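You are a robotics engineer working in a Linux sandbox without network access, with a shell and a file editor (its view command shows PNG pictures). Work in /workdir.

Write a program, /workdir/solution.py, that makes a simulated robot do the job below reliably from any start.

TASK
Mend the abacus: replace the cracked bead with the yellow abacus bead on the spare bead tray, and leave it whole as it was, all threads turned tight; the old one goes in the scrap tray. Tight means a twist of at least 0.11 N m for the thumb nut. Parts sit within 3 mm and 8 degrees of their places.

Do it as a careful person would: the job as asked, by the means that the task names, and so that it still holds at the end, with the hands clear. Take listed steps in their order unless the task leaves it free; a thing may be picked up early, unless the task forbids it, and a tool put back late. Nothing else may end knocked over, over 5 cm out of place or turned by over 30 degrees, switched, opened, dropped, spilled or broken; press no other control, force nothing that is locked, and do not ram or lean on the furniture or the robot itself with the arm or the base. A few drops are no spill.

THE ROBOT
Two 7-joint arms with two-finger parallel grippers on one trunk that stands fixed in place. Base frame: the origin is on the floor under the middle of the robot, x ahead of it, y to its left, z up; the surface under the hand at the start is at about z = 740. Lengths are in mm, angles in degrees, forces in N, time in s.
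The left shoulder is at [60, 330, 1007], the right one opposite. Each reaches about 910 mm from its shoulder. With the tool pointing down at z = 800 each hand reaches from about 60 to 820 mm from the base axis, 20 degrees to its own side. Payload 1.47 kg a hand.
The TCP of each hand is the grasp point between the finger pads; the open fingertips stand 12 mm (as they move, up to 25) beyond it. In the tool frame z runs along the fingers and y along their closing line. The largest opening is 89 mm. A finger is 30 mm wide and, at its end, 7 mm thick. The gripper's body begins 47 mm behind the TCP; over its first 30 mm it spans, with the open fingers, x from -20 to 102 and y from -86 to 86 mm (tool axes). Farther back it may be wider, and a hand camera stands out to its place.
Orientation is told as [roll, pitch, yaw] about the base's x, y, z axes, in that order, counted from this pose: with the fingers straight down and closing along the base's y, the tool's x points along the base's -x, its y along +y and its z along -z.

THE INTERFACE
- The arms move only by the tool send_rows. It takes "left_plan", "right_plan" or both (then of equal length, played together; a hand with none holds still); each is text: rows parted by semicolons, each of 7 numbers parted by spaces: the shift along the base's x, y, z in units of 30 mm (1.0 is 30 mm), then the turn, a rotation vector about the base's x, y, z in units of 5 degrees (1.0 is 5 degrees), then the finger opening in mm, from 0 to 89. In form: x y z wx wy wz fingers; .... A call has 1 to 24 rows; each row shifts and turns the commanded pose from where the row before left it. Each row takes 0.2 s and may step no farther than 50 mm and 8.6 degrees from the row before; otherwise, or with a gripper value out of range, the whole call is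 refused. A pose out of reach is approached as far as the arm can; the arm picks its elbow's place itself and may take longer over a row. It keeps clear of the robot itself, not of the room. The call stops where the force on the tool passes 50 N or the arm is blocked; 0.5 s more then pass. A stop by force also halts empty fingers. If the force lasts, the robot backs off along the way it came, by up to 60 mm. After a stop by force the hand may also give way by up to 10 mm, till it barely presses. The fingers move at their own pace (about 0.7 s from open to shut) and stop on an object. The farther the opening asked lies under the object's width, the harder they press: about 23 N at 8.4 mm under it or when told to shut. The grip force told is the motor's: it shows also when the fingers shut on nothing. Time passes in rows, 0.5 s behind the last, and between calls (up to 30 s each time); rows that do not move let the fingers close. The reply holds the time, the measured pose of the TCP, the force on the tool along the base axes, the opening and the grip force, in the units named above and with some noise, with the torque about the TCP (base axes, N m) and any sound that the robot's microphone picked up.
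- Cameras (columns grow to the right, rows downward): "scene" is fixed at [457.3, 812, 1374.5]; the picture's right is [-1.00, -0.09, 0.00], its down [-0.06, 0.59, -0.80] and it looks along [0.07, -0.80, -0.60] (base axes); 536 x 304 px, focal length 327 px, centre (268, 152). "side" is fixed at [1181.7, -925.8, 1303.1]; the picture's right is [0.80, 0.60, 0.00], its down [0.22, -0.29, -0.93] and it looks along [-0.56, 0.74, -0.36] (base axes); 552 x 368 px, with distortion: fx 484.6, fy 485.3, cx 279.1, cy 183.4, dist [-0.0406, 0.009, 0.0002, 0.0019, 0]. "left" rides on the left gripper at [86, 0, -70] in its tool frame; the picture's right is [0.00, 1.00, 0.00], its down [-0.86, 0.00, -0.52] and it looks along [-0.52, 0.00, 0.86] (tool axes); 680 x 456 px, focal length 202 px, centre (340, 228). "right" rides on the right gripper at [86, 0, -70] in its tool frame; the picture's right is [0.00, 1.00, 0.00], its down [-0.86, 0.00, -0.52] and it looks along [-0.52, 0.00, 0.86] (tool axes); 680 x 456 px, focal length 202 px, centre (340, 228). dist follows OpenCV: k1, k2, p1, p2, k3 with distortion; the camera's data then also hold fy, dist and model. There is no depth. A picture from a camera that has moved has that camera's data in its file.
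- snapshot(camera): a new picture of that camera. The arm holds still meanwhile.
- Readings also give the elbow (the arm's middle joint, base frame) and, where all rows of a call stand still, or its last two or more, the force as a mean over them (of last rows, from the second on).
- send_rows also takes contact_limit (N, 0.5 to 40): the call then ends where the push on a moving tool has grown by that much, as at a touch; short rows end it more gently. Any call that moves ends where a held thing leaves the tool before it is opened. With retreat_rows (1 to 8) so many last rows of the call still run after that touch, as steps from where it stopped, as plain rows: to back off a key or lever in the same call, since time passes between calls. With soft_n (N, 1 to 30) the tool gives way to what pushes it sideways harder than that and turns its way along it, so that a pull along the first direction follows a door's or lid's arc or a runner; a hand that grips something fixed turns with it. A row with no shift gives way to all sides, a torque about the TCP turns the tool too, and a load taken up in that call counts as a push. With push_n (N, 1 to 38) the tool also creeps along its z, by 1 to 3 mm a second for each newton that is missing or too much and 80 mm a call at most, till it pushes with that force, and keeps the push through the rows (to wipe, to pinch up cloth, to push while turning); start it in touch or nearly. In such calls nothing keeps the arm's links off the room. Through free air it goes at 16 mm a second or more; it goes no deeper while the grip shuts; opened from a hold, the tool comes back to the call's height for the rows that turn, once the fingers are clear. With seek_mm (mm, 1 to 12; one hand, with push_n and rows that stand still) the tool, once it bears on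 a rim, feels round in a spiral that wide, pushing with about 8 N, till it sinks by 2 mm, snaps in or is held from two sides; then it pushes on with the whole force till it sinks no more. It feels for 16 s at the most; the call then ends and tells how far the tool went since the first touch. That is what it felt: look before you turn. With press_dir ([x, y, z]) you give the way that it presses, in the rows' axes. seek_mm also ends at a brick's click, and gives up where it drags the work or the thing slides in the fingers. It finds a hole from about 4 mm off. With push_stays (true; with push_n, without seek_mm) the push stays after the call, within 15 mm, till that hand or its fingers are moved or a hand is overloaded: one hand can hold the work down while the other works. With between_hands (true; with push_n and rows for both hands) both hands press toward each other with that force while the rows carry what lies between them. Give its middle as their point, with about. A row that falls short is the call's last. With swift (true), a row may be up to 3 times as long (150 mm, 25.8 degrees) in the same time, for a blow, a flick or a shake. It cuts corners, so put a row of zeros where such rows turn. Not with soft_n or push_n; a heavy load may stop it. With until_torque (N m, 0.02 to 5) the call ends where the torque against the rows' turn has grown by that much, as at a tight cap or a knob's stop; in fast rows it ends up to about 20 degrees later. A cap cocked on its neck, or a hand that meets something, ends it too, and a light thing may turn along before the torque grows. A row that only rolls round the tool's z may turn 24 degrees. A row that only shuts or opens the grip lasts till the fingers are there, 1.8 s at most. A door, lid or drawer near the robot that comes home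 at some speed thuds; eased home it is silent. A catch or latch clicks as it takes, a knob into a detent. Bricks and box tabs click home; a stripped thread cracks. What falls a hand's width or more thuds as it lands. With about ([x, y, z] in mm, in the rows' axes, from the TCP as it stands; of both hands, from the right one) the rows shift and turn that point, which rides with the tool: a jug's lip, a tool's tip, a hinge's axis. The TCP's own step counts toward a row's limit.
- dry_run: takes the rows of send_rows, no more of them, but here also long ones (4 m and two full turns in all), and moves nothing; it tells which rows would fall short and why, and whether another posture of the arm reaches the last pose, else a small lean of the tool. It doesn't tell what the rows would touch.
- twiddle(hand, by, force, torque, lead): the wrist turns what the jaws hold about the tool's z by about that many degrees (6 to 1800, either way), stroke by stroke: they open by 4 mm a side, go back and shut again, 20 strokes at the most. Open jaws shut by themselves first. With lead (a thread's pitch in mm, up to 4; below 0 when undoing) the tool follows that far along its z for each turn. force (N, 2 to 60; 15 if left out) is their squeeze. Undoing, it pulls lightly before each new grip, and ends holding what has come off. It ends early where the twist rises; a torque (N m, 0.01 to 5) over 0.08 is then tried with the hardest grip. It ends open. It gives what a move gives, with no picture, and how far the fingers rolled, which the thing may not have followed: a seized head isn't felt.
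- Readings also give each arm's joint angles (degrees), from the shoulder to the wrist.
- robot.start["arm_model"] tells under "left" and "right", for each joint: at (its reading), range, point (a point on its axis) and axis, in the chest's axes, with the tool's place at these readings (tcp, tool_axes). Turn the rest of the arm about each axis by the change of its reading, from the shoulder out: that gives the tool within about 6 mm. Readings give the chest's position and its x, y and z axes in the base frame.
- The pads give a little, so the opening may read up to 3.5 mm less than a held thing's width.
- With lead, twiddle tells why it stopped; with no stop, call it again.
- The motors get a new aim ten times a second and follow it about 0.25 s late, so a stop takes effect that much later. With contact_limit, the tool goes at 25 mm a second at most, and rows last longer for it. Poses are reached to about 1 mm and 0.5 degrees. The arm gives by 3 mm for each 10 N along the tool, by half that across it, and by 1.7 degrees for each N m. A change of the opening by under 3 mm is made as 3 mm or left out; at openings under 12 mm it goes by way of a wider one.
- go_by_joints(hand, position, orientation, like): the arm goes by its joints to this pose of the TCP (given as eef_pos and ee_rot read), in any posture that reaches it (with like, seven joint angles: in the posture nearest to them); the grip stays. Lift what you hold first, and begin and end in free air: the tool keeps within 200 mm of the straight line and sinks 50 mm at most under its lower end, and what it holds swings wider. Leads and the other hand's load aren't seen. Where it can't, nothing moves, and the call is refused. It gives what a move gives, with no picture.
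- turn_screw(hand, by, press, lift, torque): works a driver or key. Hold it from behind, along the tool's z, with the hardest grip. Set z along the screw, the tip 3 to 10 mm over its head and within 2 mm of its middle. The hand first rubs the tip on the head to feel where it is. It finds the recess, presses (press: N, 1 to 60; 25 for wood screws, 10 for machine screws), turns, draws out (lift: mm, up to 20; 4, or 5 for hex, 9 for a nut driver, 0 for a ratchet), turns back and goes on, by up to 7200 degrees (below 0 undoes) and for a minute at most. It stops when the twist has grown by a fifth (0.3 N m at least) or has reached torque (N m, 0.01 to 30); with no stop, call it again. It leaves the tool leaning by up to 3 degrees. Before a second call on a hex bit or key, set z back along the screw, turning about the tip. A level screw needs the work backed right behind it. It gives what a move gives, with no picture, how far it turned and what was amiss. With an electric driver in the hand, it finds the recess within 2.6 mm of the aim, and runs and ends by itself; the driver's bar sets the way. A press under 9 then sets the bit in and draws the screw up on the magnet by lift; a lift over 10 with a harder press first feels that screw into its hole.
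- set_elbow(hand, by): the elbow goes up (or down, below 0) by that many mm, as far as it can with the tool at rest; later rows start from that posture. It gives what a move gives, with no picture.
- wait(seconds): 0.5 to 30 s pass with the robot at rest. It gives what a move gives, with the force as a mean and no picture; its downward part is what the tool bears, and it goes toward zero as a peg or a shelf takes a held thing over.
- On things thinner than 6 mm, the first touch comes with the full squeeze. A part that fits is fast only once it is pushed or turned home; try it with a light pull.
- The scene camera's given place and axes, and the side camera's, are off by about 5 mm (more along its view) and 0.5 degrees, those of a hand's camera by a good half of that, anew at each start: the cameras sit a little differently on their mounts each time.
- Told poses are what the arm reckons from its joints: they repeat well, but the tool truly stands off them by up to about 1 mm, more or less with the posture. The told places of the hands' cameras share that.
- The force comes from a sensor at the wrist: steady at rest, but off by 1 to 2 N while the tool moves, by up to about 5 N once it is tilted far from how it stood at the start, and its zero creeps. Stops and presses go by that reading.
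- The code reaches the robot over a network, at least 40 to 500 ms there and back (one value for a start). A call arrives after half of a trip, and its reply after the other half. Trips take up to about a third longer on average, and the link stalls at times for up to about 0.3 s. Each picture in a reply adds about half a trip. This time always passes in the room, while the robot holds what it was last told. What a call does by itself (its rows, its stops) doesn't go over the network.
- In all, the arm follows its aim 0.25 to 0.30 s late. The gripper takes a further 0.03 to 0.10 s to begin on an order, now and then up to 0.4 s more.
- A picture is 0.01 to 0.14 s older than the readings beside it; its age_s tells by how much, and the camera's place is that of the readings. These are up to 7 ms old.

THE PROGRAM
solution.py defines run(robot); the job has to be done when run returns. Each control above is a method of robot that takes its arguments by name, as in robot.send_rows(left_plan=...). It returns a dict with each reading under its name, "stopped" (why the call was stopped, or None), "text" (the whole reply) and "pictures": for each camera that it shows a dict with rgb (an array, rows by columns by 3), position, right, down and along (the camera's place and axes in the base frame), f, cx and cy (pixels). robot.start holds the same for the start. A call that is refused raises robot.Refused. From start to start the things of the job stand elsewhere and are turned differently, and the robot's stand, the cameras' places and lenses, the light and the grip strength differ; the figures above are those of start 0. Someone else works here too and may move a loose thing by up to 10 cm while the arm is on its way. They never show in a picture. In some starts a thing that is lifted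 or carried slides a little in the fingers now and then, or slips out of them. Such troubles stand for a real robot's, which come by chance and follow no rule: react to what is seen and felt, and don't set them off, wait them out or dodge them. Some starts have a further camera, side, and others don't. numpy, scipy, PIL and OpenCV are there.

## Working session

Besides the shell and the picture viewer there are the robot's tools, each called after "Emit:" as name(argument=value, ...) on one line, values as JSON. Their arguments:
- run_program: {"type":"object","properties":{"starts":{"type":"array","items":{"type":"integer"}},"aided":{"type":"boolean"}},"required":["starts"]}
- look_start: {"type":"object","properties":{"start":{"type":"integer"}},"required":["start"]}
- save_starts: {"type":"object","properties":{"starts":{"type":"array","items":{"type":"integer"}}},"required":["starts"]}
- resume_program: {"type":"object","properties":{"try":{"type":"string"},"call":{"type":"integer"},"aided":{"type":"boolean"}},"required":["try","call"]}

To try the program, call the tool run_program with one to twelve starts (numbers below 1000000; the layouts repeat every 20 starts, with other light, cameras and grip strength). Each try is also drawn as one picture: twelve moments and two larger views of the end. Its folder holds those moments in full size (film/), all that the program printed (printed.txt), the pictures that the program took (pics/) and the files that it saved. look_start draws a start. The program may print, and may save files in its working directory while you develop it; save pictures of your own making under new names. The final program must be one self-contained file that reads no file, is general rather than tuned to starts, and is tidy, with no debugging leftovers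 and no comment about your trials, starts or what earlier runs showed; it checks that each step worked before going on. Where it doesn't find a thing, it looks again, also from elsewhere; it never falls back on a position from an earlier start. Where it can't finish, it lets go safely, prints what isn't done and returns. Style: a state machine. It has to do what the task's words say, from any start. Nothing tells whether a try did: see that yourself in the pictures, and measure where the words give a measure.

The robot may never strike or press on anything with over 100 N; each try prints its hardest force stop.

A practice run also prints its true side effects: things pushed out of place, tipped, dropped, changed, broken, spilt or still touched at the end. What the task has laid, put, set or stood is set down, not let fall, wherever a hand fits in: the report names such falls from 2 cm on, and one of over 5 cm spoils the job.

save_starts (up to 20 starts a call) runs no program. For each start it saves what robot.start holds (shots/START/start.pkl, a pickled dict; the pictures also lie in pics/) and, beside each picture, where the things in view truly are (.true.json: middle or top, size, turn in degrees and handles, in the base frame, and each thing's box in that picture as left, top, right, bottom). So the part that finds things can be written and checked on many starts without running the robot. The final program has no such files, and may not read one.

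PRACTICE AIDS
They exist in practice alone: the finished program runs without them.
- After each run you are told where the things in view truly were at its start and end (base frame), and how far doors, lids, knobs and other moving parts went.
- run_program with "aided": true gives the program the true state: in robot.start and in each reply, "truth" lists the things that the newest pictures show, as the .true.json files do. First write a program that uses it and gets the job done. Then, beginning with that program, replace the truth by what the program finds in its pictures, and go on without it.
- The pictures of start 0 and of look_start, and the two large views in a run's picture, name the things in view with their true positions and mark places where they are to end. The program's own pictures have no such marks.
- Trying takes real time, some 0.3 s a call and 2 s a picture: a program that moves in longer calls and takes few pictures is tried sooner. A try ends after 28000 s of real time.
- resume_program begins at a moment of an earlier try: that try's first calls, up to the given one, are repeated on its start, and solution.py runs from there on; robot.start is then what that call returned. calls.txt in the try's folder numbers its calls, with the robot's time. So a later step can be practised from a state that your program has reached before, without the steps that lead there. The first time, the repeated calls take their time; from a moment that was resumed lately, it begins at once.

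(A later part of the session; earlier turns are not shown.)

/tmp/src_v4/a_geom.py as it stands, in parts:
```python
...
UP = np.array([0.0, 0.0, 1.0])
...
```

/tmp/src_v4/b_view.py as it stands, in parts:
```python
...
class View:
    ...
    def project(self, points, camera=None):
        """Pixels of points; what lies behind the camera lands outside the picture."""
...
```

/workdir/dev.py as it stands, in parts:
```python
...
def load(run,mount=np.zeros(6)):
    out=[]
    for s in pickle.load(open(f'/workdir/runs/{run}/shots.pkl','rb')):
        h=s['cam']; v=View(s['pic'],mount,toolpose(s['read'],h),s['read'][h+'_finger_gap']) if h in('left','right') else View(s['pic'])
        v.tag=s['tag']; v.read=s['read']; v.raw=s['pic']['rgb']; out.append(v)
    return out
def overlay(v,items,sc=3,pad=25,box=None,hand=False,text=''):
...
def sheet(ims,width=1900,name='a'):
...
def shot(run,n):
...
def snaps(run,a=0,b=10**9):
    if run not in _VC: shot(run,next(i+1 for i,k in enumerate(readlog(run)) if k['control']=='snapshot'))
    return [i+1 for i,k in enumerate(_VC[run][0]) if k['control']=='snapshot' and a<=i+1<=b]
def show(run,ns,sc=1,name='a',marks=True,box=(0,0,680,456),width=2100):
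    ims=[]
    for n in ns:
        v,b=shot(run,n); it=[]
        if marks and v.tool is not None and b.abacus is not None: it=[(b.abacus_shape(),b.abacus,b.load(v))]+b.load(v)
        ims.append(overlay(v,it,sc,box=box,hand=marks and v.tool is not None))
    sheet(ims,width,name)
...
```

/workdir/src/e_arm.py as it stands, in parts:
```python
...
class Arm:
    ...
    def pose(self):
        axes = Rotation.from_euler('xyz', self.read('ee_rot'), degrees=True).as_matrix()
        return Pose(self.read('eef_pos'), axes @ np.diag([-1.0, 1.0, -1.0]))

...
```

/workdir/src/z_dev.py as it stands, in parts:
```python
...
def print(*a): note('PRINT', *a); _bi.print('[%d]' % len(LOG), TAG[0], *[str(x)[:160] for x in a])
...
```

Emit:
run_program(starts=[6,7,8,11,12,14])

```text
start 6: the program ran to its end; ended at 977 s after 659 calls; force stops 0; side effects: none; picture: runs/022_start6/film.png
truly, at the start (base frame, mm): abacus base middle [647.0, 189.0, 830.0], turned -110.0 degrees; blue abacus bead middle [664.0, 236.0, 773.0], turned -110.0 degrees; blue abacus bead middle [664.0, 236.0, 791.0], turned -110.0 degrees; blue abacus bead middle [664.0, 236.0, 809.0], turned -110.0 degrees; blue abacus bead middle [664.0, 236.0, 827.0], turned -110.0 degrees; yellow abacus bead middle [647.0, 189.0, 773.0], turned -110.0 degrees; yellow abacus bead middle [647.0, 189.0, 791.0], turned -110.0 degrees; yellow abacus bead middle [647.0, 189.0, 809.0], turned -110.0 degrees; yellow abacus bead middle [623.0, 431.0, 753.0], turned -111.0 degrees; green abacus bead middle [630.0, 142.0, 773.0], turned -110.0 degrees; green abacus bead middle [630.0, 142.0, 791.0], turned -110.0 degrees; green abacus bead middle [630.0, 142.0, 809.0], turned -110.0 degrees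; green abacus bead middle [630.0, 142.0, 827.0], turned -110.0 degrees; abacus beam middle [647.0, 189.0, 860.0], turned -110.0 degrees; red abacus bead middle [664.0, 236.0, 875.0], turned -110.0 degrees; red abacus bead middle [647.0, 189.0, 875.0], turned -110.0 degrees
truly, at the end (base frame, mm): abacus base middle [644.0, 189.0, 830.0], turned -109.0 degrees; blue abacus bead middle [661.0, 236.0, 773.0], turned -109.0 degrees; blue abacus bead middle [661.0, 236.0, 791.0], turned -109.0 degrees; blue abacus bead middle [661.0, 236.0, 809.0], turned -109.0 degrees; blue abacus bead middle [661.0, 237.0, 827.0], turned -109.0 degrees; yellow abacus bead middle [644.0, 189.0, 773.0], turned -109.0 degrees; yellow abacus bead middle [644.0, 189.0, 791.0], turned -109.0 degrees; yellow abacus bead middle [644.0, 189.0, 809.0], turned -109.0 degrees; yellow abacus bead middle [644.0, 189.0, 827.0], turned -146.0 degrees; green abacus bead middle [628.0, 142.0, 773.0], turned -109.0 degrees; green abacus bead middle [628.0, 142.0, 791.0], turned -109.0 degrees; green abacus bead middle [628.0, 142.0, 809.0], turned -109.0 degrees; green abacus bead middle [628.0, 142.0, 827.0], turned -109.0 degrees; abacus beam middle [645.0, 189.0, 860.0], turned -109.0 degrees; red abacus bead middle [661.0, 236.0, 875.0], turned -110.0 degrees; red abacus bead middle [645.0, 189.0, 875.0], turned -109.0 degrees
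[73] unscrew:thumb nut unscrew: practice drop
[184] take_off:third red bead take_off: practice drop
[337] pick_up:third red bead pick_up: practice drop
[418] pick_up:first red bead pick_up: practice drop
[469] pick_up:top rail pick_up: practice drop
[519] pick_up:thumb nut pick_up: practice drop
[540] pick_up:thumb nut pick_up: practice drop
[561] pick_up:thumb nut pick_up: practice drop
[659] check:thumb nut The abacus is mended: the spare bead is on, the nut is tight and the cracked bead is in the scrap tray.
calls 659 clock 976.9 wall 2442

start 7: the program ran to its end; ended at 894 s after 613 calls; force stops 0; side effects: none; picture: runs/022_start7/film.png
truly, at the start (base frame, mm): abacus base middle [545.0, -53.0, 830.0], turned -157.0 degrees; blue abacus bead middle [591.0, -34.0, 773.0], turned -157.0 degrees; blue abacus bead middle [591.0, -34.0, 791.0], turned -157.0 degrees; blue abacus bead middle [591.0, -34.0, 809.0], turned -157.0 degrees; blue abacus bead middle [591.0, -34.0, 827.0], turned -157.0 degrees; yellow abacus bead middle [545.0, -53.0, 773.0], turned -157.0 degrees; yellow abacus bead middle [545.0, -53.0, 791.0], turned -157.0 degrees; yellow abacus bead middle [545.0, -53.0, 809.0], turned -157.0 degrees; yellow abacus bead middle [585.0, 300.0, 753.0], turned -76.0 degrees; green abacus bead middle [498.0, -72.0, 773.0], turned -157.0 degrees; green abacus bead middle [498.0, -72.0, 791.0], turned -157.0 degrees; green abacus bead middle [498.0, -72.0, 809.0], turned -157.0 degrees; green abacus bead middle [498.0, -72.0, 827.0], turned -157.0 degrees; abacus beam middle [545.0, -53.0, 860.0], turned -157.0 degrees; red abacus bead middle [591.0, -34.0, 875.0], turned -157.0 degrees; red abacus bead middle [545.0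, -53.0, 875.0], turned -157.0 degrees
truly, at the end (base frame, mm): abacus base middle [544.0, -53.0, 830.0], turned -157.0 degrees; blue abacus bead middle [590.0, -33.0, 773.0], turned -157.0 degrees; blue abacus bead middle [590.0, -33.0, 791.0], turned -157.0 degrees; blue abacus bead middle [590.0, -33.0, 809.0], turned -157.0 degrees; blue abacus bead middle [590.0, -33.0, 827.0], turned -157.0 degrees; yellow abacus bead middle [544.0, -53.0, 773.0], turned -157.0 degrees; yellow abacus bead middle [544.0, -53.0, 791.0], turned -157.0 degrees; yellow abacus bead middle [544.0, -53.0, 809.0], turned -157.0 degrees; yellow abacus bead middle [544.0, -52.0, 827.0], turned -141.0 degrees; green abacus bead middle [498.0, -72.0, 773.0], turned -157.0 degrees; green abacus bead middle [498.0, -72.0, 791.0], turned -157.0 degrees; green abacus bead middle [498.0, -72.0, 809.0], turned -157.0 degrees; green abacus bead middle [497.0, -72.0, 827.0], turned -157.0 degrees; abacus beam middle [544.0, -52.0, 860.0], turned -157.0 degrees; red abacus bead middle [590.0, -33.0, 875.0], turned -151.0 degrees; red abacus bead middle [543.0, -53.0, 875.0], turned -157.0 degrees
[75] unscrew:thumb nut unscrew: practice drop
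[186] take_off:third red bead take_off: practice drop
[340] pick_up:third red bead pick_up: practice drop
[419] pick_up:first red bead pick_up: practice drop
[470] pick_up:top rail pick_up: practice drop
[520] pick_up:thumb nut pick_up: practice drop
[541] pick_up:thumb nut pick_up: practice drop
[558] pick_up:thumb nut pick_up: the thumb nut has moved
[571] pick_up:thumb nut pick_up: the thumb nut has moved
[584] pick_up:thumb nut pick_up: the thumb nut has moved
[597] pick_up:thumb nut pick_up: the thumb nut has moved
[610] pick_up:thumb nut pick_up: the thumb nut has moved
[613] recover: Not done: the thumb nut is not in its place; the nut is not tight
calls 613 clock 894.5 wall 1881

start 8: the program ran to its end; ended at 1028 s after 595 calls; force stops 0; side effects: none; picture: runs/022_start8/film.png
truly, at the start (base frame, mm): abacus base middle [573.0, 40.0, 830.0], turned -118.0 degrees; blue abacus bead middle [596.0, 84.0, 773.0], turned -118.0 degrees; blue abacus bead middle [596.0, 84.0, 791.0], turned -118.0 degrees; blue abacus bead middle [596.0, 84.0, 809.0], turned -118.0 degrees; blue abacus bead middle [596.0, 84.0, 827.0], turned -118.0 degrees; yellow abacus bead middle [573.0, 40.0, 773.0], turned -118.0 degrees; yellow abacus bead middle [573.0, 40.0, 791.0], turned -118.0 degrees; yellow abacus bead middle [573.0, 40.0, 809.0], turned -118.0 degrees; yellow abacus bead middle [576.0, 379.0, 753.0], turned -63.0 degrees; green abacus bead middle [549.0, -4.0, 773.0], turned -118.0 degrees; green abacus bead middle [549.0, -4.0, 791.0], turned -118.0 degrees; green abacus bead middle [549.0, -4.0, 809.0], turned -118.0 degrees; green abacus bead middle [549.0, -4.0, 827.0], turned -118.0 degrees; abacus beam middle [573.0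, 40.0, 860.0], turned -118.0 degrees; red abacus bead middle [596.0, 84.0, 875.0], turned -118.0 degrees; red abacus bead middle [573.0, 40.0, 875.0], turned -118.0 degrees
truly, at the end (base frame, mm): abacus base middle [570.0, 39.0, 830.0], turned -120.0 degrees; blue abacus bead middle [595.0, 82.0, 773.0], turned -120.0 degrees; blue abacus bead middle [595.0, 82.0, 791.0], turned -120.0 degrees; blue abacus bead middle [595.0, 82.0, 809.0], turned -120.0 degrees; blue abacus bead middle [595.0, 82.0, 827.0], turned -120.0 degrees; yellow abacus bead middle [570.0, 39.0, 773.0], turned -120.0 degrees; yellow abacus bead middle [570.0, 39.0, 791.0], turned -120.0 degrees; yellow abacus bead middle [570.0, 39.0, 809.0], turned -120.0 degrees; yellow abacus bead middle [570.0, 39.0, 827.0], turned -100.0 degrees; green abacus bead middle [545.0, -5.0, 773.0], turned -120.0 degrees; green abacus bead middle [545.0, -5.0, 791.0], turned -120.0 degrees; green abacus bead middle [545.0, -5.0, 809.0], turned -120.0 degrees; green abacus bead middle [545.0, -5.0, 827.0], turned -120.0 degrees; abacus beam middle [569.0, 39.0, 860.0], turned -120.0 degrees; red abacus bead middle [595.0, 82.0, 875.0], turned -121.0 degrees; red abacus bead middle [570.0, 38.0, 875.0], turned -121.0 degrees
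[76] unscrew:thumb nut unscrew: practice drop
[188] take_off:third red bead take_off: practice drop
[343] pick_up:third red bead pick_up: practice drop
[429] pick_up:first red bead pick_up: practice drop
[480] pick_up:top rail pick_up: practice drop
[538] pick_up:thumb nut pick_up: practice drop
[551] pick_up:thumb nut pick_up: the thumb nut is no longer there
[561] pick_up:thumb nut pick_up: the thumb nut is no longer there
[573] pick_up:thumb nut pick_up: the thumb nut is no longer there
[579] pick_up:thumb nut pick_up: the thumb nut is no longer there
[589] pick_up:thumb nut pick_up: the thumb nut is no longer there
[595] pick_up:thumb nut pick_up: the thumb nut is no longer there
[595] recover: Not done: the thumb nut is not in its place; the nut is not tight
calls 595 clock 1027.8 wall 2462

start 11: the program ran to its end; ended at 920 s after 589 calls; force stops 0; side effects: abacus scrap was pushed out of place; picture: runs/022_start11/film.png
truly, at the start (base frame, mm): abacus base middle [607.0, 80.0, 830.0], turned -83.0 degrees; blue abacus bead middle [601.0, 130.0, 773.0], turned -83.0 degrees; blue abacus bead middle [601.0, 130.0, 791.0], turned -83.0 degrees; blue abacus bead middle [601.0, 130.0, 809.0], turned -83.0 degrees; blue abacus bead middle [601.0, 130.0, 827.0], turned -83.0 degrees; yellow abacus bead middle [607.0, 80.0, 773.0], turned -83.0 degrees; yellow abacus bead middle [607.0, 80.0, 791.0], turned -83.0 degrees; yellow abacus bead middle [607.0, 80.0, 809.0], turned -83.0 degrees; yellow abacus bead middle [466.0, 400.0, 753.0], turned -122.0 degrees; green abacus bead middle [613.0, 31.0, 773.0], turned -83.0 degrees; green abacus bead middle [613.0, 31.0, 791.0], turned -83.0 degrees; green abacus bead middle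 [613.0, 31.0, 809.0], turned -83.0 degrees; green abacus bead middle [613.0, 31.0, 827.0], turned -83.0 degrees; abacus beam middle [607.0, 80.0, 860.0], turned -83.0 degrees; red abacus bead middle [601.0, 130.0, 875.0], turned -83.0 degrees; red abacus bead middle [607.0, 80.0, 875.0], turned -83.0 degrees
truly, at the end (base frame, mm): abacus base middle [605.0, 82.0, 830.0], turned -83.0 degrees; blue abacus bead middle [599.0, 131.0, 773.0], turned -83.0 degrees; blue abacus bead middle [600.0, 131.0, 791.0], turned -84.0 degrees; blue abacus bead middle [599.0, 132.0, 809.0], turned -83.0 degrees; blue abacus bead middle [599.0, 132.0, 827.0], turned -83.0 degrees; yellow abacus bead middle [605.0, 82.0, 773.0], turned -86.0 degrees; yellow abacus bead middle [605.0, 82.0, 791.0], turned -87.0 degrees; yellow abacus bead middle [605.0, 82.0, 809.0], turned -87.0 degrees; yellow abacus bead middle [605.0, 81.0, 827.0], turned -144.0 degrees; green abacus bead middle [611.0, 32.0, 773.0], turned -83.0 degrees; green abacus bead middle [611.0, 32.0, 791.0], turned -83.0 degrees; green abacus bead middle [611.0, 32.0, 809.0], turned -83.0 degrees; green abacus bead middle [611.0, 32.0, 827.0], turned -83.0 degrees; abacus beam middle [605.0, 82.0, 860.0], turned -83.0 degrees; red abacus bead middle [599.0, 131.0, 875.0], turned -119.0 degrees; red abacus bead middle [605.0, 82.0, 875.0], turned -83.0 degrees
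[75] unscrew:thumb nut unscrew: practice drop
[185] take_off:third red bead take_off: practice drop
[342] pick_up:third red bead pick_up: practice drop
[421] pick_up:first red bead pick_up: practice drop
[472] pick_up:top rail pick_up: practice drop
[510] pick_up:thumb nut pick_up: the thumb nut is no longer there
[561] locate:thumb nut locate: the thumb nut is not to be seen
[589] pick_up:thumb nut pick_up: neither arm reaches there
[589] pick_up:thumb nut pick_up: neither arm reaches there
[589] pick_up:thumb nut pick_up: neither arm reaches there
[589] pick_up:thumb nut pick_up: neither arm reaches there
[589] pick_up:thumb nut pick_up: neither arm reaches there
[589] pick_up:thumb nut pick_up: neither arm reaches there
[589] recover: Not done: the thumb nut is not in its place; the nut is not tight
calls 589 clock 919.5 wall 2056

start 12: the program ran to its end; ended at 1014 s after 642 calls; force stops 0; side effects: none; picture: runs/022_start12/film.png
truly, at the start (base frame, mm): abacus base middle [593.0, -35.0, 830.0], turned -110.0 degrees; blue abacus bead middle [610.0, 12.0, 773.0], turned -110.0 degrees; blue abacus bead middle [610.0, 12.0, 791.0], turned -110.0 degrees; blue abacus bead middle [610.0, 12.0, 809.0], turned -110.0 degrees; blue abacus bead middle [610.0, 12.0, 827.0], turned -110.0 degrees; yellow abacus bead middle [593.0, -35.0, 773.0], turned -110.0 degrees; yellow abacus bead middle [593.0, -35.0, 791.0], turned -110.0 degrees; yellow abacus bead middle [593.0, -35.0, 809.0], turned -110.0 degrees; yellow abacus bead middle [575.0, 329.0, 753.0], turned -85.0 degrees; green abacus bead middle [576.0, -82.0, 773.0], turned -110.0 degrees; green abacus bead middle [576.0, -82.0, 791.0], turned -110.0 degrees; green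 abacus bead middle [576.0, -82.0, 809.0], turned -110.0 degrees; green abacus bead middle [576.0, -82.0, 827.0], turned -110.0 degrees; abacus beam middle [593.0, -35.0, 860.0], turned -110.0 degrees; red abacus bead middle [610.0, 12.0, 875.0], turned -110.0 degrees; red abacus bead middle [593.0, -35.0, 875.0], turned -110.0 degrees
truly, at the end (base frame, mm): abacus base middle [589.0, -36.0, 830.0], turned -111.0 degrees; blue abacus bead middle [607.0, 11.0, 773.0], turned -111.0 degrees; blue abacus bead middle [607.0, 11.0, 791.0], turned -111.0 degrees; blue abacus bead middle [607.0, 11.0, 809.0], turned -111.0 degrees; blue abacus bead middle [607.0, 11.0, 827.0], turned -111.0 degrees; yellow abacus bead middle [589.0, -36.0, 773.0], turned -111.0 degrees; yellow abacus bead middle [589.0, -36.0, 791.0], turned -111.0 degrees; yellow abacus bead middle [589.0, -36.0, 809.0], turned -111.0 degrees; yellow abacus bead middle [589.0, -36.0, 827.0], turned -151.0 degrees; green abacus bead middle [571.0, -82.0, 773.0], turned -111.0 degrees; green abacus bead middle [571.0, -82.0, 791.0], turned -111.0 degrees; green abacus bead middle [571.0, -82.0, 809.0], turned -111.0 degrees; green abacus bead middle [571.0, -82.0, 827.0], turned -111.0 degrees; abacus beam middle [589.0, -36.0, 860.0], turned -111.0 degrees; red abacus bead middle [607.0, 12.0, 875.0], turned -110.0 degrees; red abacus bead middle [589.0, -35.0, 875.0], turned -111.0 degrees
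[79] unscrew:thumb nut unscrew: practice drop
[193] take_off:third red bead take_off: practice drop
[278] take_off:cracked bead take_off: the part slipped out of the fingers
[386] pick_up:third red bead pick_up: practice drop
[465] pick_up:first red bead pick_up: practice drop
[516] pick_up:top rail pick_up: practice drop
[566] pick_up:thumb nut pick_up: practice drop
[587] pick_up:thumb nut pick_up: practice drop
[606] pick_up:thumb nut pick_up: the thumb nut has moved
[611] pick_up:thumb nut pick_up: the thumb nut is no longer there
[619] pick_up:thumb nut pick_up: the thumb nut is no longer there
[625] pick_up:thumb nut pick_up: the thumb nut is no longer there
[639] pick_up:thumb nut pick_up: the thumb nut has moved
[642] recover: Not done: the thumb nut is not in its place; the nut is not tight
calls 642 clock 1013.8 wall 2065

start 14: the program ran to its end; ended at 929 s after 661 calls; force stops 0; side effects: none; picture: runs/022_start14/film.png
truly, at the start (base frame, mm): abacus base middle [405.0, -131.0, 830.0], turned -49.0 degrees; blue abacus bead middle [373.0, -93.0, 773.0], turned -49.0 degrees; blue abacus bead middle [373.0, -93.0, 791.0], turned -49.0 degrees; blue abacus bead middle [373.0, -93.0, 809.0], turned -49.0 degrees; blue abacus bead middle [373.0, -93.0, 827.0], turned -49.0 degrees; yellow abacus bead middle [405.0, -131.0, 773.0], turned -49.0 degrees; yellow abacus bead middle [405.0, -131.0, 791.0], turned -49.0 degrees; yellow abacus bead middle [405.0, -131.0, 809.0], turned -49.0 degrees; yellow abacus bead middle [497.0, 243.0, 753.0], turned -111.0 degrees; green abacus bead middle [438.0, -169.0, 773.0], turned -49.0 degrees; green abacus bead middle [438.0, -169.0, 791.0], turned -49.0 degrees; green abacus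 bead middle [438.0, -169.0, 809.0], turned -49.0 degrees; green abacus bead middle [438.0, -169.0, 827.0], turned -49.0 degrees; abacus beam middle [405.0, -131.0, 860.0], turned -49.0 degrees; red abacus bead middle [373.0, -93.0, 875.0], turned -49.0 degrees; red abacus bead middle [405.0, -131.0, 875.0], turned -49.0 degrees
truly, at the end (base frame, mm): abacus base middle [402.0, -130.0, 830.0], turned -52.0 degrees; blue abacus bead middle [371.0, -91.0, 773.0], turned -52.0 degrees; blue abacus bead middle [371.0, -91.0, 791.0], turned -52.0 degrees; blue abacus bead middle [371.0, -91.0, 809.0], turned -51.0 degrees; blue abacus bead middle [371.0, -91.0, 827.0], turned -52.0 degrees; yellow abacus bead middle [402.0, -130.0, 773.0], turned -52.0 degrees; yellow abacus bead middle [402.0, -130.0, 791.0], turned -52.0 degrees; yellow abacus bead middle [402.0, -130.0, 809.0], turned -52.0 degrees; yellow abacus bead middle [402.0, -130.0, 827.0], turned 121.0 degrees; green abacus bead middle [433.0, -169.0, 773.0], turned -51.0 degrees; green abacus bead middle [433.0, -169.0, 791.0], turned -51.0 degrees; green abacus bead middle [433.0, -169.0, 809.0], turned -51.0 degrees; green abacus bead middle [433.0, -169.0, 827.0], turned -51.0 degrees; abacus beam middle [403.0, -130.0, 860.0], turned -52.0 degrees; red abacus bead middle [371.0, -90.0, 875.0], turned -52.0 degrees; red abacus bead middle [403.0, -130.0, 875.0], turned -52.0 degrees
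[80] unscrew:thumb nut unscrew: practice drop
[191] take_off:third red bead take_off: practice drop
[347] pick_up:third red bead pick_up: practice drop
[426] pick_up:first red bead pick_up: practice drop
[477] pick_up:top rail pick_up: practice drop
[527] pick_up:thumb nut pick_up: practice drop
[548] pick_up:thumb nut pick_up: practice drop
[569] pick_up:thumb nut pick_up: practice drop
[661] check:thumb nut The abacus is mended: the spare bead is on, the nut is tight and the cracked bead is in the scrap tray.
calls 661 clock 928.8 wall 2424
```

```bash
cd /workdir; grep -nE "scrap_tray|thumb nut" runs/022_start11/notes.txt | cut -c1-130 | head -70
```

```text
6:[14 24s]    sight_scrap_tray [ 466.3 -237.8  740. ]
8:[14 24s]    sight_scrap_tray [ 465.  -236.8  740. ]
10:[17 32s]    sight_scrap_tray [ 470.8 -238.   740. ]
11:[19 35s]    sight_scrap_tray [ 468.5 -242.5  740. ]
12:[23 41s] == unscrew:thumb nut left wall 49
44:[75 143s] DROP ('unscrew', 'thumb nut') 16.86115134725445
46:[75 143s] == recover:thumb nut left wall 645
47:[76 144s] == locate:thumb nut left wall 646
49:[77 144s]    height_over_seat ('thumb nut', -1.0)
50:[77 144s] == unscrew:thumb nut left wall 647
60:[91 167s] == park:thumb nut left wall 719
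157:[253 400s]    sight_scrap_tray [ 468.9 -235.9  740. ]
161:[263 415s]    sight_scrap_tray [ 469.3 -234.8  740. ]
348:[507 773s] == pick_up:thumb nut left wall 1898
349:[510 777s] PRINT pick_up: the thumb nut is no longer there
350:[510 777s] == recover:thumb nut left wall 1904
351:[510 777s] == locate:thumb nut left wall 1904
352:[513 783s]    refine thumb nut [836.5 261.2 740. ] 0.0 s0.41
354:[517 790s]    refine thumb nut [548.2  35.1 740. ] 0.0 s0.47
355:[519 796s]    refine thumb nut [ 847.7 -194.2  740. ] 0.0 s0.61
356:[523 804s]    refine thumb nut [1044.4  459.6  740. ] 0.0 s0.38
357:[523 804s]    refine thumb nut [1042.8  301.1  740. ] 0.0 s0.45
359:[527 810s]    refine thumb nut [558.   15.9 740. ] 0.0 s0.40
360:[527 810s]    refine thumb nut [928.  577.3 740. ] 0.0 s0.43
361:[529 813s]    refine thumb nut [499.5  37.8 740. ] 0.0 s0.52
366:[555 859s]    refine thumb nut [800.8 589.4 740. ] 0.0 s0.57
367:[555 859s]    refine thumb nut [209.6 427.3 740. ] 0.0 s0.25
368:[555 859s]    refine thumb nut [158.4 449.2 740. ] 0.0 s0.14
369:[557 864s]    refine thumb nut [326.  -82.8 740. ] 0.0 s0.59
370:[557 864s]    refine thumb nut [ 873.4 -196.4  740. ] 0.0 s0.54
371:[557 864s]    refine thumb nut [923.9 -19.5 740. ] 0.0 s0.44
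372:[561 870s] PRINT locate: the thumb nut is not to be seen
373:[561 870s] == recover:thumb nut right wall 2001
375:[563 874s] == locate:thumb nut right wall 2005
376:[566 880s]    refine thumb nut [207.5 -58.9 740. ] 0.0 s0.09
378:[570 887s]    refine thumb nut [200.4 115.3 740. ] 0.0 s0.14
379:[570 887s]    refine thumb nut [842.  265.1 740. ] 0.0 s0.41
380:[576 899s]    refine thumb nut [ 704.7 -546.1  740. ] 0.0 s0.64
381:[576 899s]    refine thumb nut [ 721.7 -608.6  740. ] 0.0 s0.37
383:[587 916s]    refine thumb nut [555.2  30.3 740. ] 0.0 s0.40
384:[587 916s]    refine thumb nut [502.8  38.5 740. ] 0.0 s0.62
385:[589 920s]    refine thumb nut [798.  590.3 740. ] 0.0 s0.81
386:[589 920s] == pick_up:thumb nut left wall 2056
388:[589 920s] == recover:thumb nut left wall 2056
389:[589 920s] == pick_up:thumb nut left wall 2056
391:[589 920s] == recover:thumb nut left wall 2056
392:[589 920s] == pick_up:thumb nut left wall 2056
394:[589 920s] == recover:thumb nut left wall 2056
395:[589 920s] == pick_up:thumb nut left wall 2056
397:[589 920s] == recover:thumb nut left wall 2056
398:[589 920s] == pick_up:thumb nut left wall 2056
400:[589 920s] == recover:thumb nut left wall 2056
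401:[589 920s] == pick_up:thumb nut left wall 2056
403:[589 920s] == recover:thumb nut left wall 2056
404:[589 920s] == give_up:thumb nut left wall 2056
405:[589 920s] == recover:thumb nut left wall 2056
407:[589 920s] PRINT Not done: the thumb nut is not in its place; the nut is not tight
```

View /workdir/runs/022_start11/film.png

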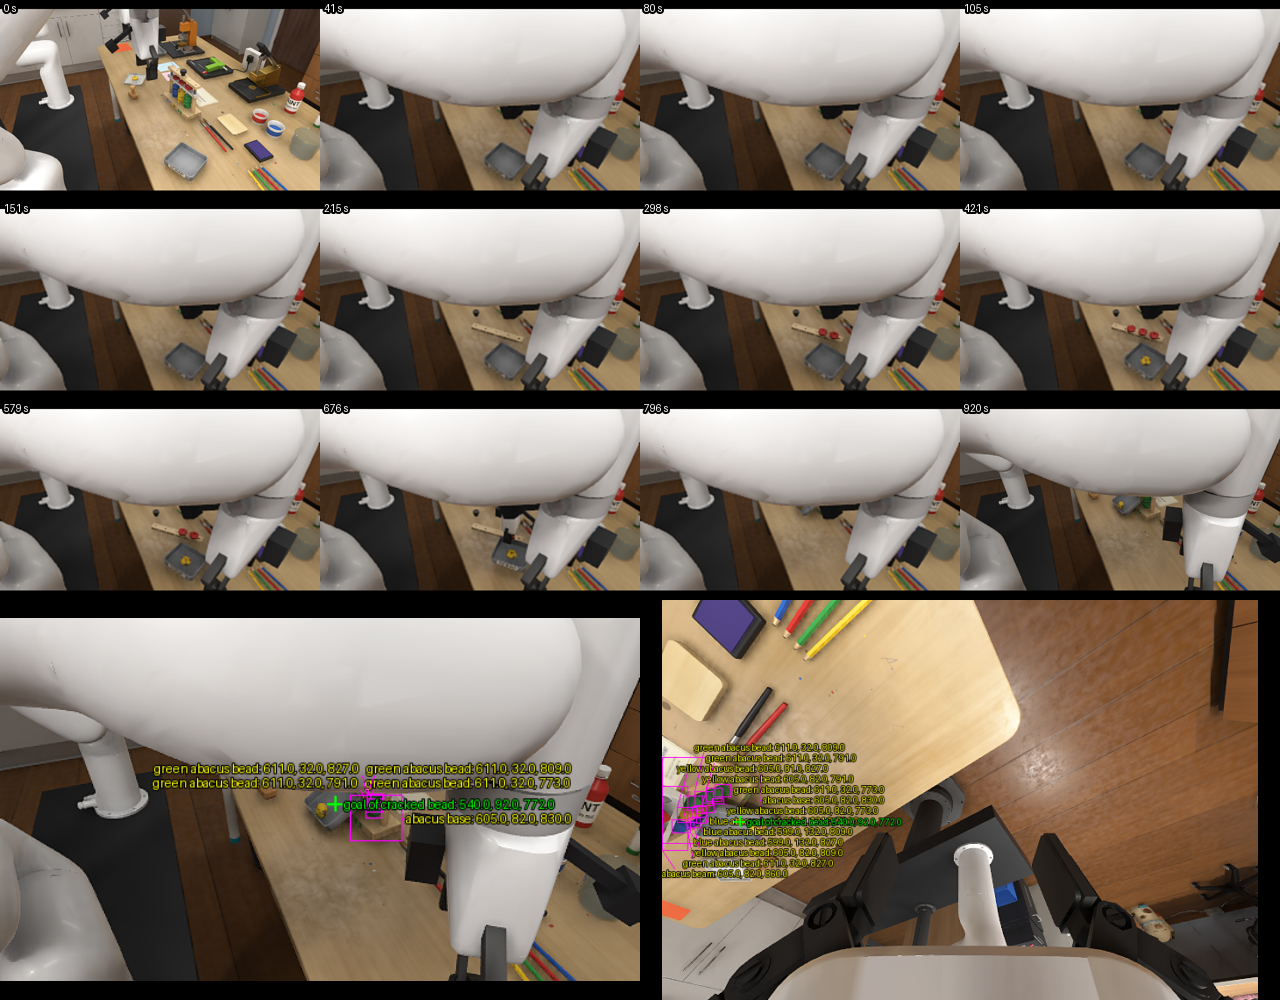

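```bash
cd /workdir && awk -F'[][ ]' '$2>=400 && $2<=480' runs/022_start11/notes.txt | cut -c1-140; python3 -c "
from dev import *
a=snaps('022_start11',405,490); print(a)
show('022_start11',a[:12],sc=1,marks=False)
"
```

```text
[400 610s]    feel False to [604.   81.1 914.1] at [603.7  80.7 914.4] F[-0.1  0.1  0.7]
[401 612s]    feel False to [604.   81.1 886.1] at [603.6  81.3 886.1] F[-0.3  0.1  0.8]
[402 614s]    feel True to [604.   81.1 874.1] at [604.2  81.  882.3] F[-0.4  0.   1. ]
[402 614s]    lower_onto off 0.19540499928439203 F[-0.4  0.   1. ]
[404 617s]    feel False to [604.2  81.  904.3] at [604.   80.9 904.9] F[-0.3  0.2  0.6]
[407 620s]    measure_abacus True [604.2  81.  739.6] 6.3 s0.90
[407 620s]    height_over_seat ('second red bead', 0.5)
[407 620s] == pick_up:first red bead left wall 1628
[409 624s]    refine first red bead [ 554.  -141.9  751.9] -135.3 s0.96
[412 627s]    refine first red bead [ 554.1 -141.7  751.2] -135.3 s1.00
[414 631s]    feel False to [ 554.1 -141.7  779.7] at [ 553.4 -141.2  778.1] F[-0.3  0.1  0.7]
[415 633s]    feel False to [ 554.1 -141.7  764.7] at [ 553.6 -141.7  763.5] F[-0.4  0.1  0.7]
[417 634s]    refine first red bead [ 554.3 -141.6  751.3] -135.3 s1.00
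[419 639s]    feel False to [ 553.9 -141.7  811.4] at [ 553.6 -141.8  810.8] F[-0.5  0.   0.4]
[421 642s] DROP ('pick_up', 'first red bead') 44.87614342612213
[421 642s] PRINT pick_up: practice drop
[421 642s] == recover:first red bead left wall 1654
[423 651s]    feel False to [ 552.  -140.2  962. ] at [ 553.3 -142.1  959.9] F[-0.2  0.1  0.4]
[424 652s] == locate:first red bead left wall 1661
[427 655s]    refine first red bead [ 514.3 -166.4  740. ] 0.0 s0.92
[427 655s]    refine first red bead [ 514.3 -166.4  740. ] 0.0 s0.92
[427 655s] == pick_up:first red bead left wall 1665
[430 659s]    refine first red bead [ 515.1 -167.2  740. ] 0.0 s0.88
[430 659s]    refine first red bead [ 515.  -167.1  740. ] 0.0 s0.88
[433 663s]    refine first red bead [ 515.4 -167.1  740.2] -135.3 s0.91
[435 667s]    feel False to [ 515.4 -167.1  768.7] at [ 515.4 -167.4  767.9] F[0.2 0.2 0.6]
[436 668s]    feel True to [ 515.4 -167.1  753.7] at [ 515.4 -168.   766.2] F[-0.5  0.   1.7]
[438 669s]    refine first red bead [ 515.9 -167.1  740.2] -135.3 s0.98
[441 676s]    measure_held [ 3.4 -0.8 30.5] [-0.1  0.  -0.1] bite 7 s0.90
[441 676s] == put_on:first red bead left wall 1695
[445 682s]    measure_held [ 3.5 -1.8 29.9] [ 0.1  0.  -0.1] bite 8 s0.92
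[445 682s]    measure_abacus True [604.1  80.6 739.6] 6.3 s0.90
[448 686s]    measure_held [ 3.5 -1.6 29.5] [ 0.2  0.  -0.1] bite 8 s1.00
[448 686s]    measure_abacus True [604.   81.  739.9] 6.3 s0.93
[450 691s]    feel False to [596.5 134.1 927.3] at [596.5 133.5 928.4] F[-0.1 -0.2 -0.4]
[451 693s]    feel False to [596.5 134.1 899.3] at [596.5 133.6 900. ] F[ 0.1 -0.2  0. ]
[452 695s]    feel True to [596.5 134.1 887.3] at [596.8 133.5 895.7] F[ 0.1 -0.5  1. ]
[452 695s]    lower_onto off 0.3807380301575449 F[ 0.1 -0.5  1. ]
[454 698s]    feel False to [596.7 133.5 917.7] at [596.5 133.6 917.2] F[-0.3 -0.3  0.4]
[457 701s]    measure_abacus True [604.5  81.3 739.9] 6.4 s0.76
[457 701s]    height_over_seat ('first red bead', -1.0)
[457 701s] == pick_up:top rail left wall 1758
[460 705s]    refine top rail [503.1 -89.3 739.9] 45.6 s1.00
[460 705s]    refine top rail [ 534.4 -120.   740. ] 45.6 s0.73
[460 705s]    refine top rail [472.3 -59.2 740. ] 45.5 s0.73
[460 705s]    refine top rail [ 570.1 -155.   740. ] 45.6 s0.64
[460 705s]    refine top rail [436.4 -23.8 740. ] 45.5 s0.60
[460 705s]    refine top rail [436.5 -24.1 740. ] 45.6 s0.61
[460 705s]    refine top rail [472.3 -59.2 740. ] 45.5 s0.73
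[460 705s]    refine top rail [401.  11. 740.] 45.4 s0.45
[460 705s]    refine top rail [503.1 -89.4 739.9] 45.6 s1.00
[460 705s]    refine top rail [372.9  44.8 740. ] 43.0 s0.37
[463 708s]    refine top rail [503.2 -89.1 739.5] -134.4 s1.00
[465 712s]    feel False to [503.2 -89.1 774.5] at [503.7 -88.5 774. ] F[-0.1 -0.1  0.9]
[466 714s]    feel True to [503.2 -89.1 759.5] at [503.8 -89.5 763. ] F[-0.1 -0.2  1. ]
[468 715s]    refine top rail [503.2 -89.3 739. ] -134.4 s0.97
[470 719s]    feel False to [503.3 -89.1 793.2] at [503.4 -88.5 792.7] F[ 0.1 -0.2  0.3]
[472 722s] DROP ('pick_up', 'top rail') 28.297944750302943
[472 722s] PRINT pick_up: practice drop
[472 722s] == recover:top rail left wall 1788
[474 731s]    feel False to [503.4 -88.5 962. ] at [503.1 -89.2 964.5] F[-0.1 -0.1  0.6]
[475 732s] == locate:top rail left wall 1798
[478 734s]    refine top rail [503.  -88.8 740. ] 45.1 s1.00
[478 734s]    refine top rail [ 538.3 -124.   740. ] 45.0 s0.76
[478 734s]    refine top rail [467.2 -53.1 740. ] 45.1 s0.72
[478 734s]    refine top rail [ 569.4 -155.   740. ] 45.1 s0.65
[478 734s]    refine top rail [436.5 -22.4 740. ] 45.0 s0.59
[478 734s]    refine top rail [436.9 -22.8 740. ] 45.0 s0.59
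[478 734s]    refine top rail [467.9 -53.7 740. ] 45.1 s0.75
[478 734s]    refine top rail [401.4  13.3 740. ] 44.7 s0.41
[478 734s]    refine top rail [503.  -88.8 740. ] 45.1 s1.00
[478 734s]    refine top rail [367.1  38.8 740. ] 48.4 s0.29
[478 734s] == pick_up:top rail left wall 1805
[407, 409, 412, 417, 427, 430, 433, 438, 441, 445, 448, 457, 460, 463, 468, 478, 481, 484, 489]
```

View /workdir/v/a.png

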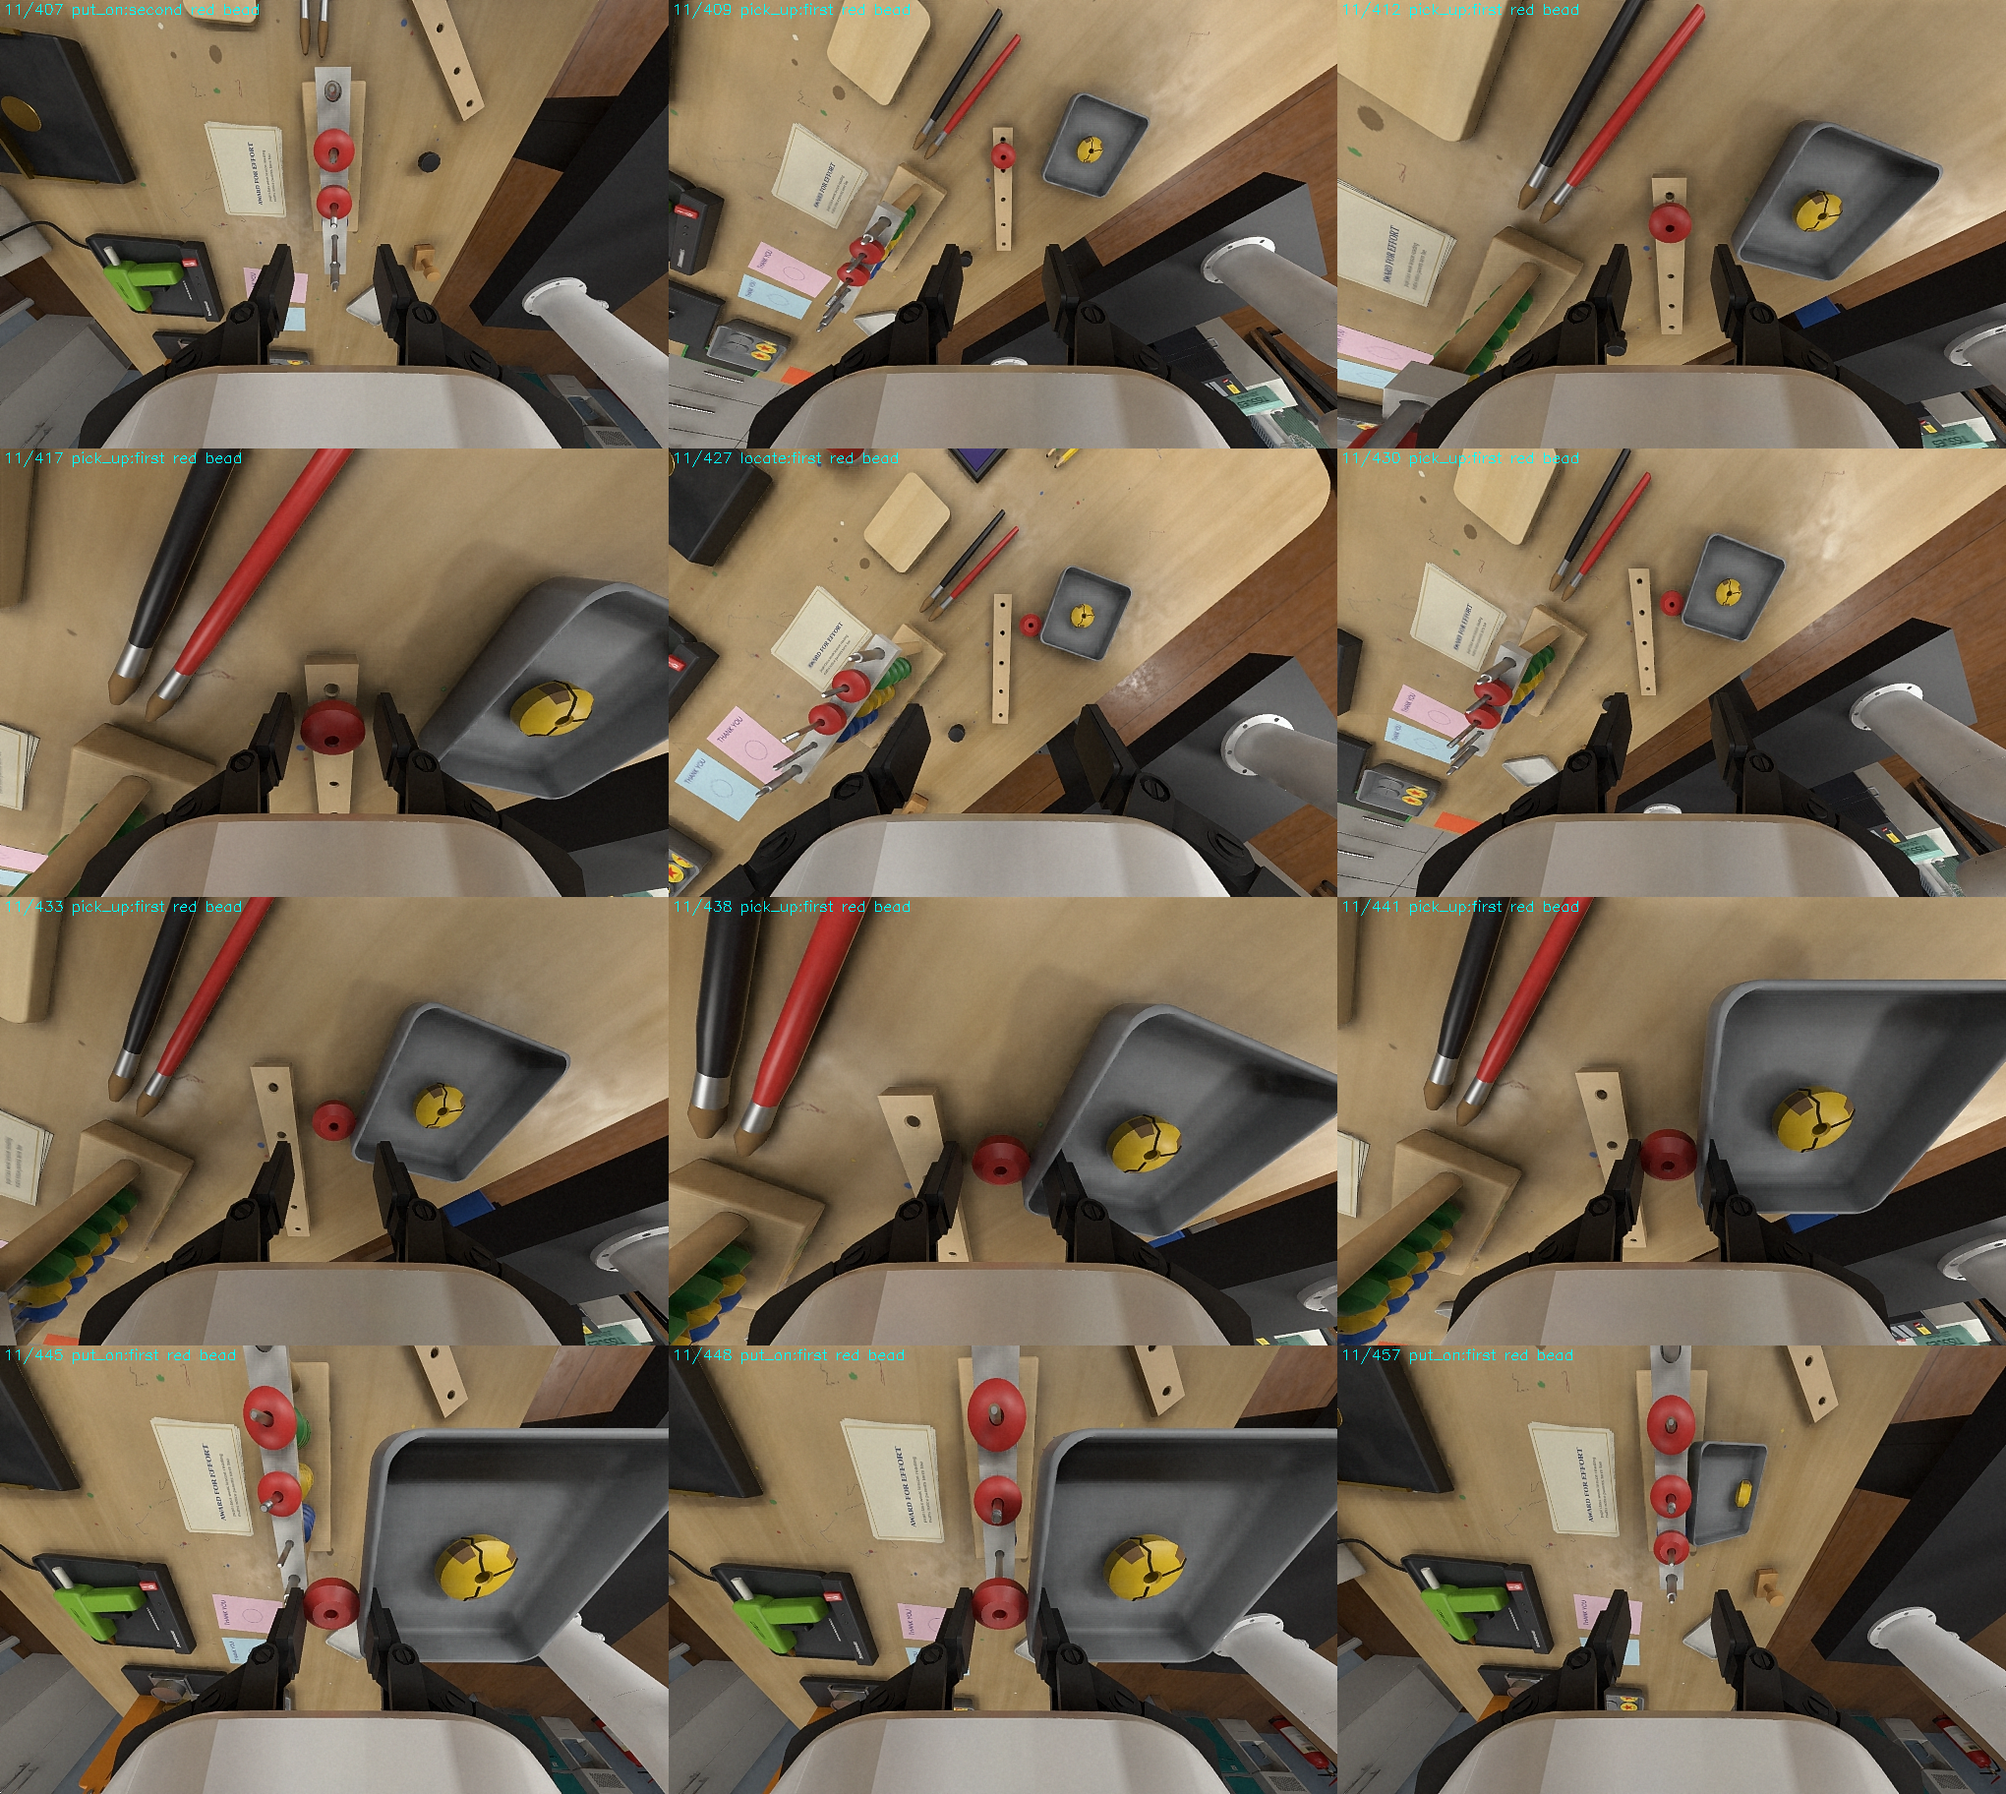

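```bash
cd /workdir && python3 - <<'EOF'
import pickle,glob,collections,numpy as np
G=collections.defaultdict(list)
for r in sorted(glob.glob('runs/01[5-9]_*')+glob.glob('runs/022_*')):
    try: L=pickle.load(open(r+'/log.pkl','rb'))
    except Exception: continue
    for n,k in enumerate(L):
        A=k['args']
        if k['control']!='send_rows': continue
        h='right' if 'right_plan' in A else 'left'; rows=A[h+'_plan'].split(';'); v=[float(x) for x in rows[0].split()]
        if len(rows)==1 and not any(v) and L[n-1]['read'][h+'_finger_gap']>k['read'][h+'_finger_gap']+3:
            t=k['tag']; t=t.replace('first ','').replace('second ','').replace('third ','')
            G[t].append((k['read'][h+'_finger_gap'],r[5:],n+1))
for t,v in G.items():
    v.sort(); print(t,len(v),[x[0] for x in v[:3]],np.median([x[0] for x in v]),v[-3:])
EOF
python3 -c "
from dev import *
ims=[]
for run,ns in (('022_start7',[547,550,553,558]),('022_start8',[544,546,548,551]),('022_start12',[593,596,599,606])):
    for n in sorted(set(min(snaps(run),key=lambda s:abs(s-n)) for n in ns)):
        v,b=shot(run,n); c=v.project(b.nut.pose.p+10*UP); l=int(np.clip(c[0]-85,0,510)); t=int(np.clip(c[1]-75,0,306))
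        ims.append(overlay(v,[],3,box=(l,t,l+170,t+150)))
sheet(ims,2100)
"
```

```text
fetch_closer:thumb nut 2 [27.2, 27.3] 27.25 [(27.2, '015_start63', 32), (27.3, '018_start83', 34)]
unscrew:thumb nut 252 [27.4, 27.5, 27.5] 27.6 [(28.1, '022_start14', 45), (28.1, '022_start8', 88), (28.2, '017_start62', 38)]
take_off:top rail 33 [27.9, 27.9, 27.9] 28.1 [(28.2, '017_start62', 89), (28.2, '019_start9', 136), (28.2, '019_start9', 151)]
take_off:red bead 96 [33.8, 33.8, 33.8] 34.0 [(34.9, '019_start9', 177), (34.9, '019_start9', 216), (35.1, '022_start11', 198)]
take_off:beam 28 [27.9, 27.9, 27.9] 28.1 [(28.1, '022_start8', 225), (28.2, '017_start62', 183), (28.2, '019_start9', 263)]
take_off:cracked bead 28 [35.8, 35.8, 35.9] 36.0 [(36.1, '018_start80', 215), (36.1, '022_start12', 277), (36.1, '022_start12', 293)]
pick_up:spare bead 29 [34.0, 34.3, 34.4] 35.2 [(36.0, '018_start86', 243), (36.0, '019_start4', 301), (36.1, '022_start12', 320)]
pick_up:beam 29 [27.9, 27.9, 27.9] 28.1 [(28.2, '017_start62', 299), (28.2, '019_start9', 374), (28.2, '019_start9', 395)]
pick_up:red bead 88 [33.8, 33.8, 33.8] 34.0 [(35.1, '022_start11', 339), (35.1, '022_start7', 437), (37.2, '022_start11', 439)]
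pick_up:top rail 31 [27.9, 27.9, 27.9] 28.1 [(28.1, '022_start8', 477), (28.1, '022_start8', 498), (28.2, '017_start62', 429)]
pick_up:thumb nut 31 [27.3, 27.4, 27.5] 27.5 [(27.7, '018_start80', 420), (27.7, '022_start12', 563), (27.7, '022_start8', 535)]
screw_down:thumb nut 162 [27.5, 27.5, 27.5] 27.6 [(28.1, '018_start97', 494), (28.1, '022_start14', 646), (28.2, '017_start62', 520)]
put_back:thumb nut 2 [27.2, 27.6] 27.4 [(27.2, '015_start63', 498), (27.6, '018_start83', 519)]
```

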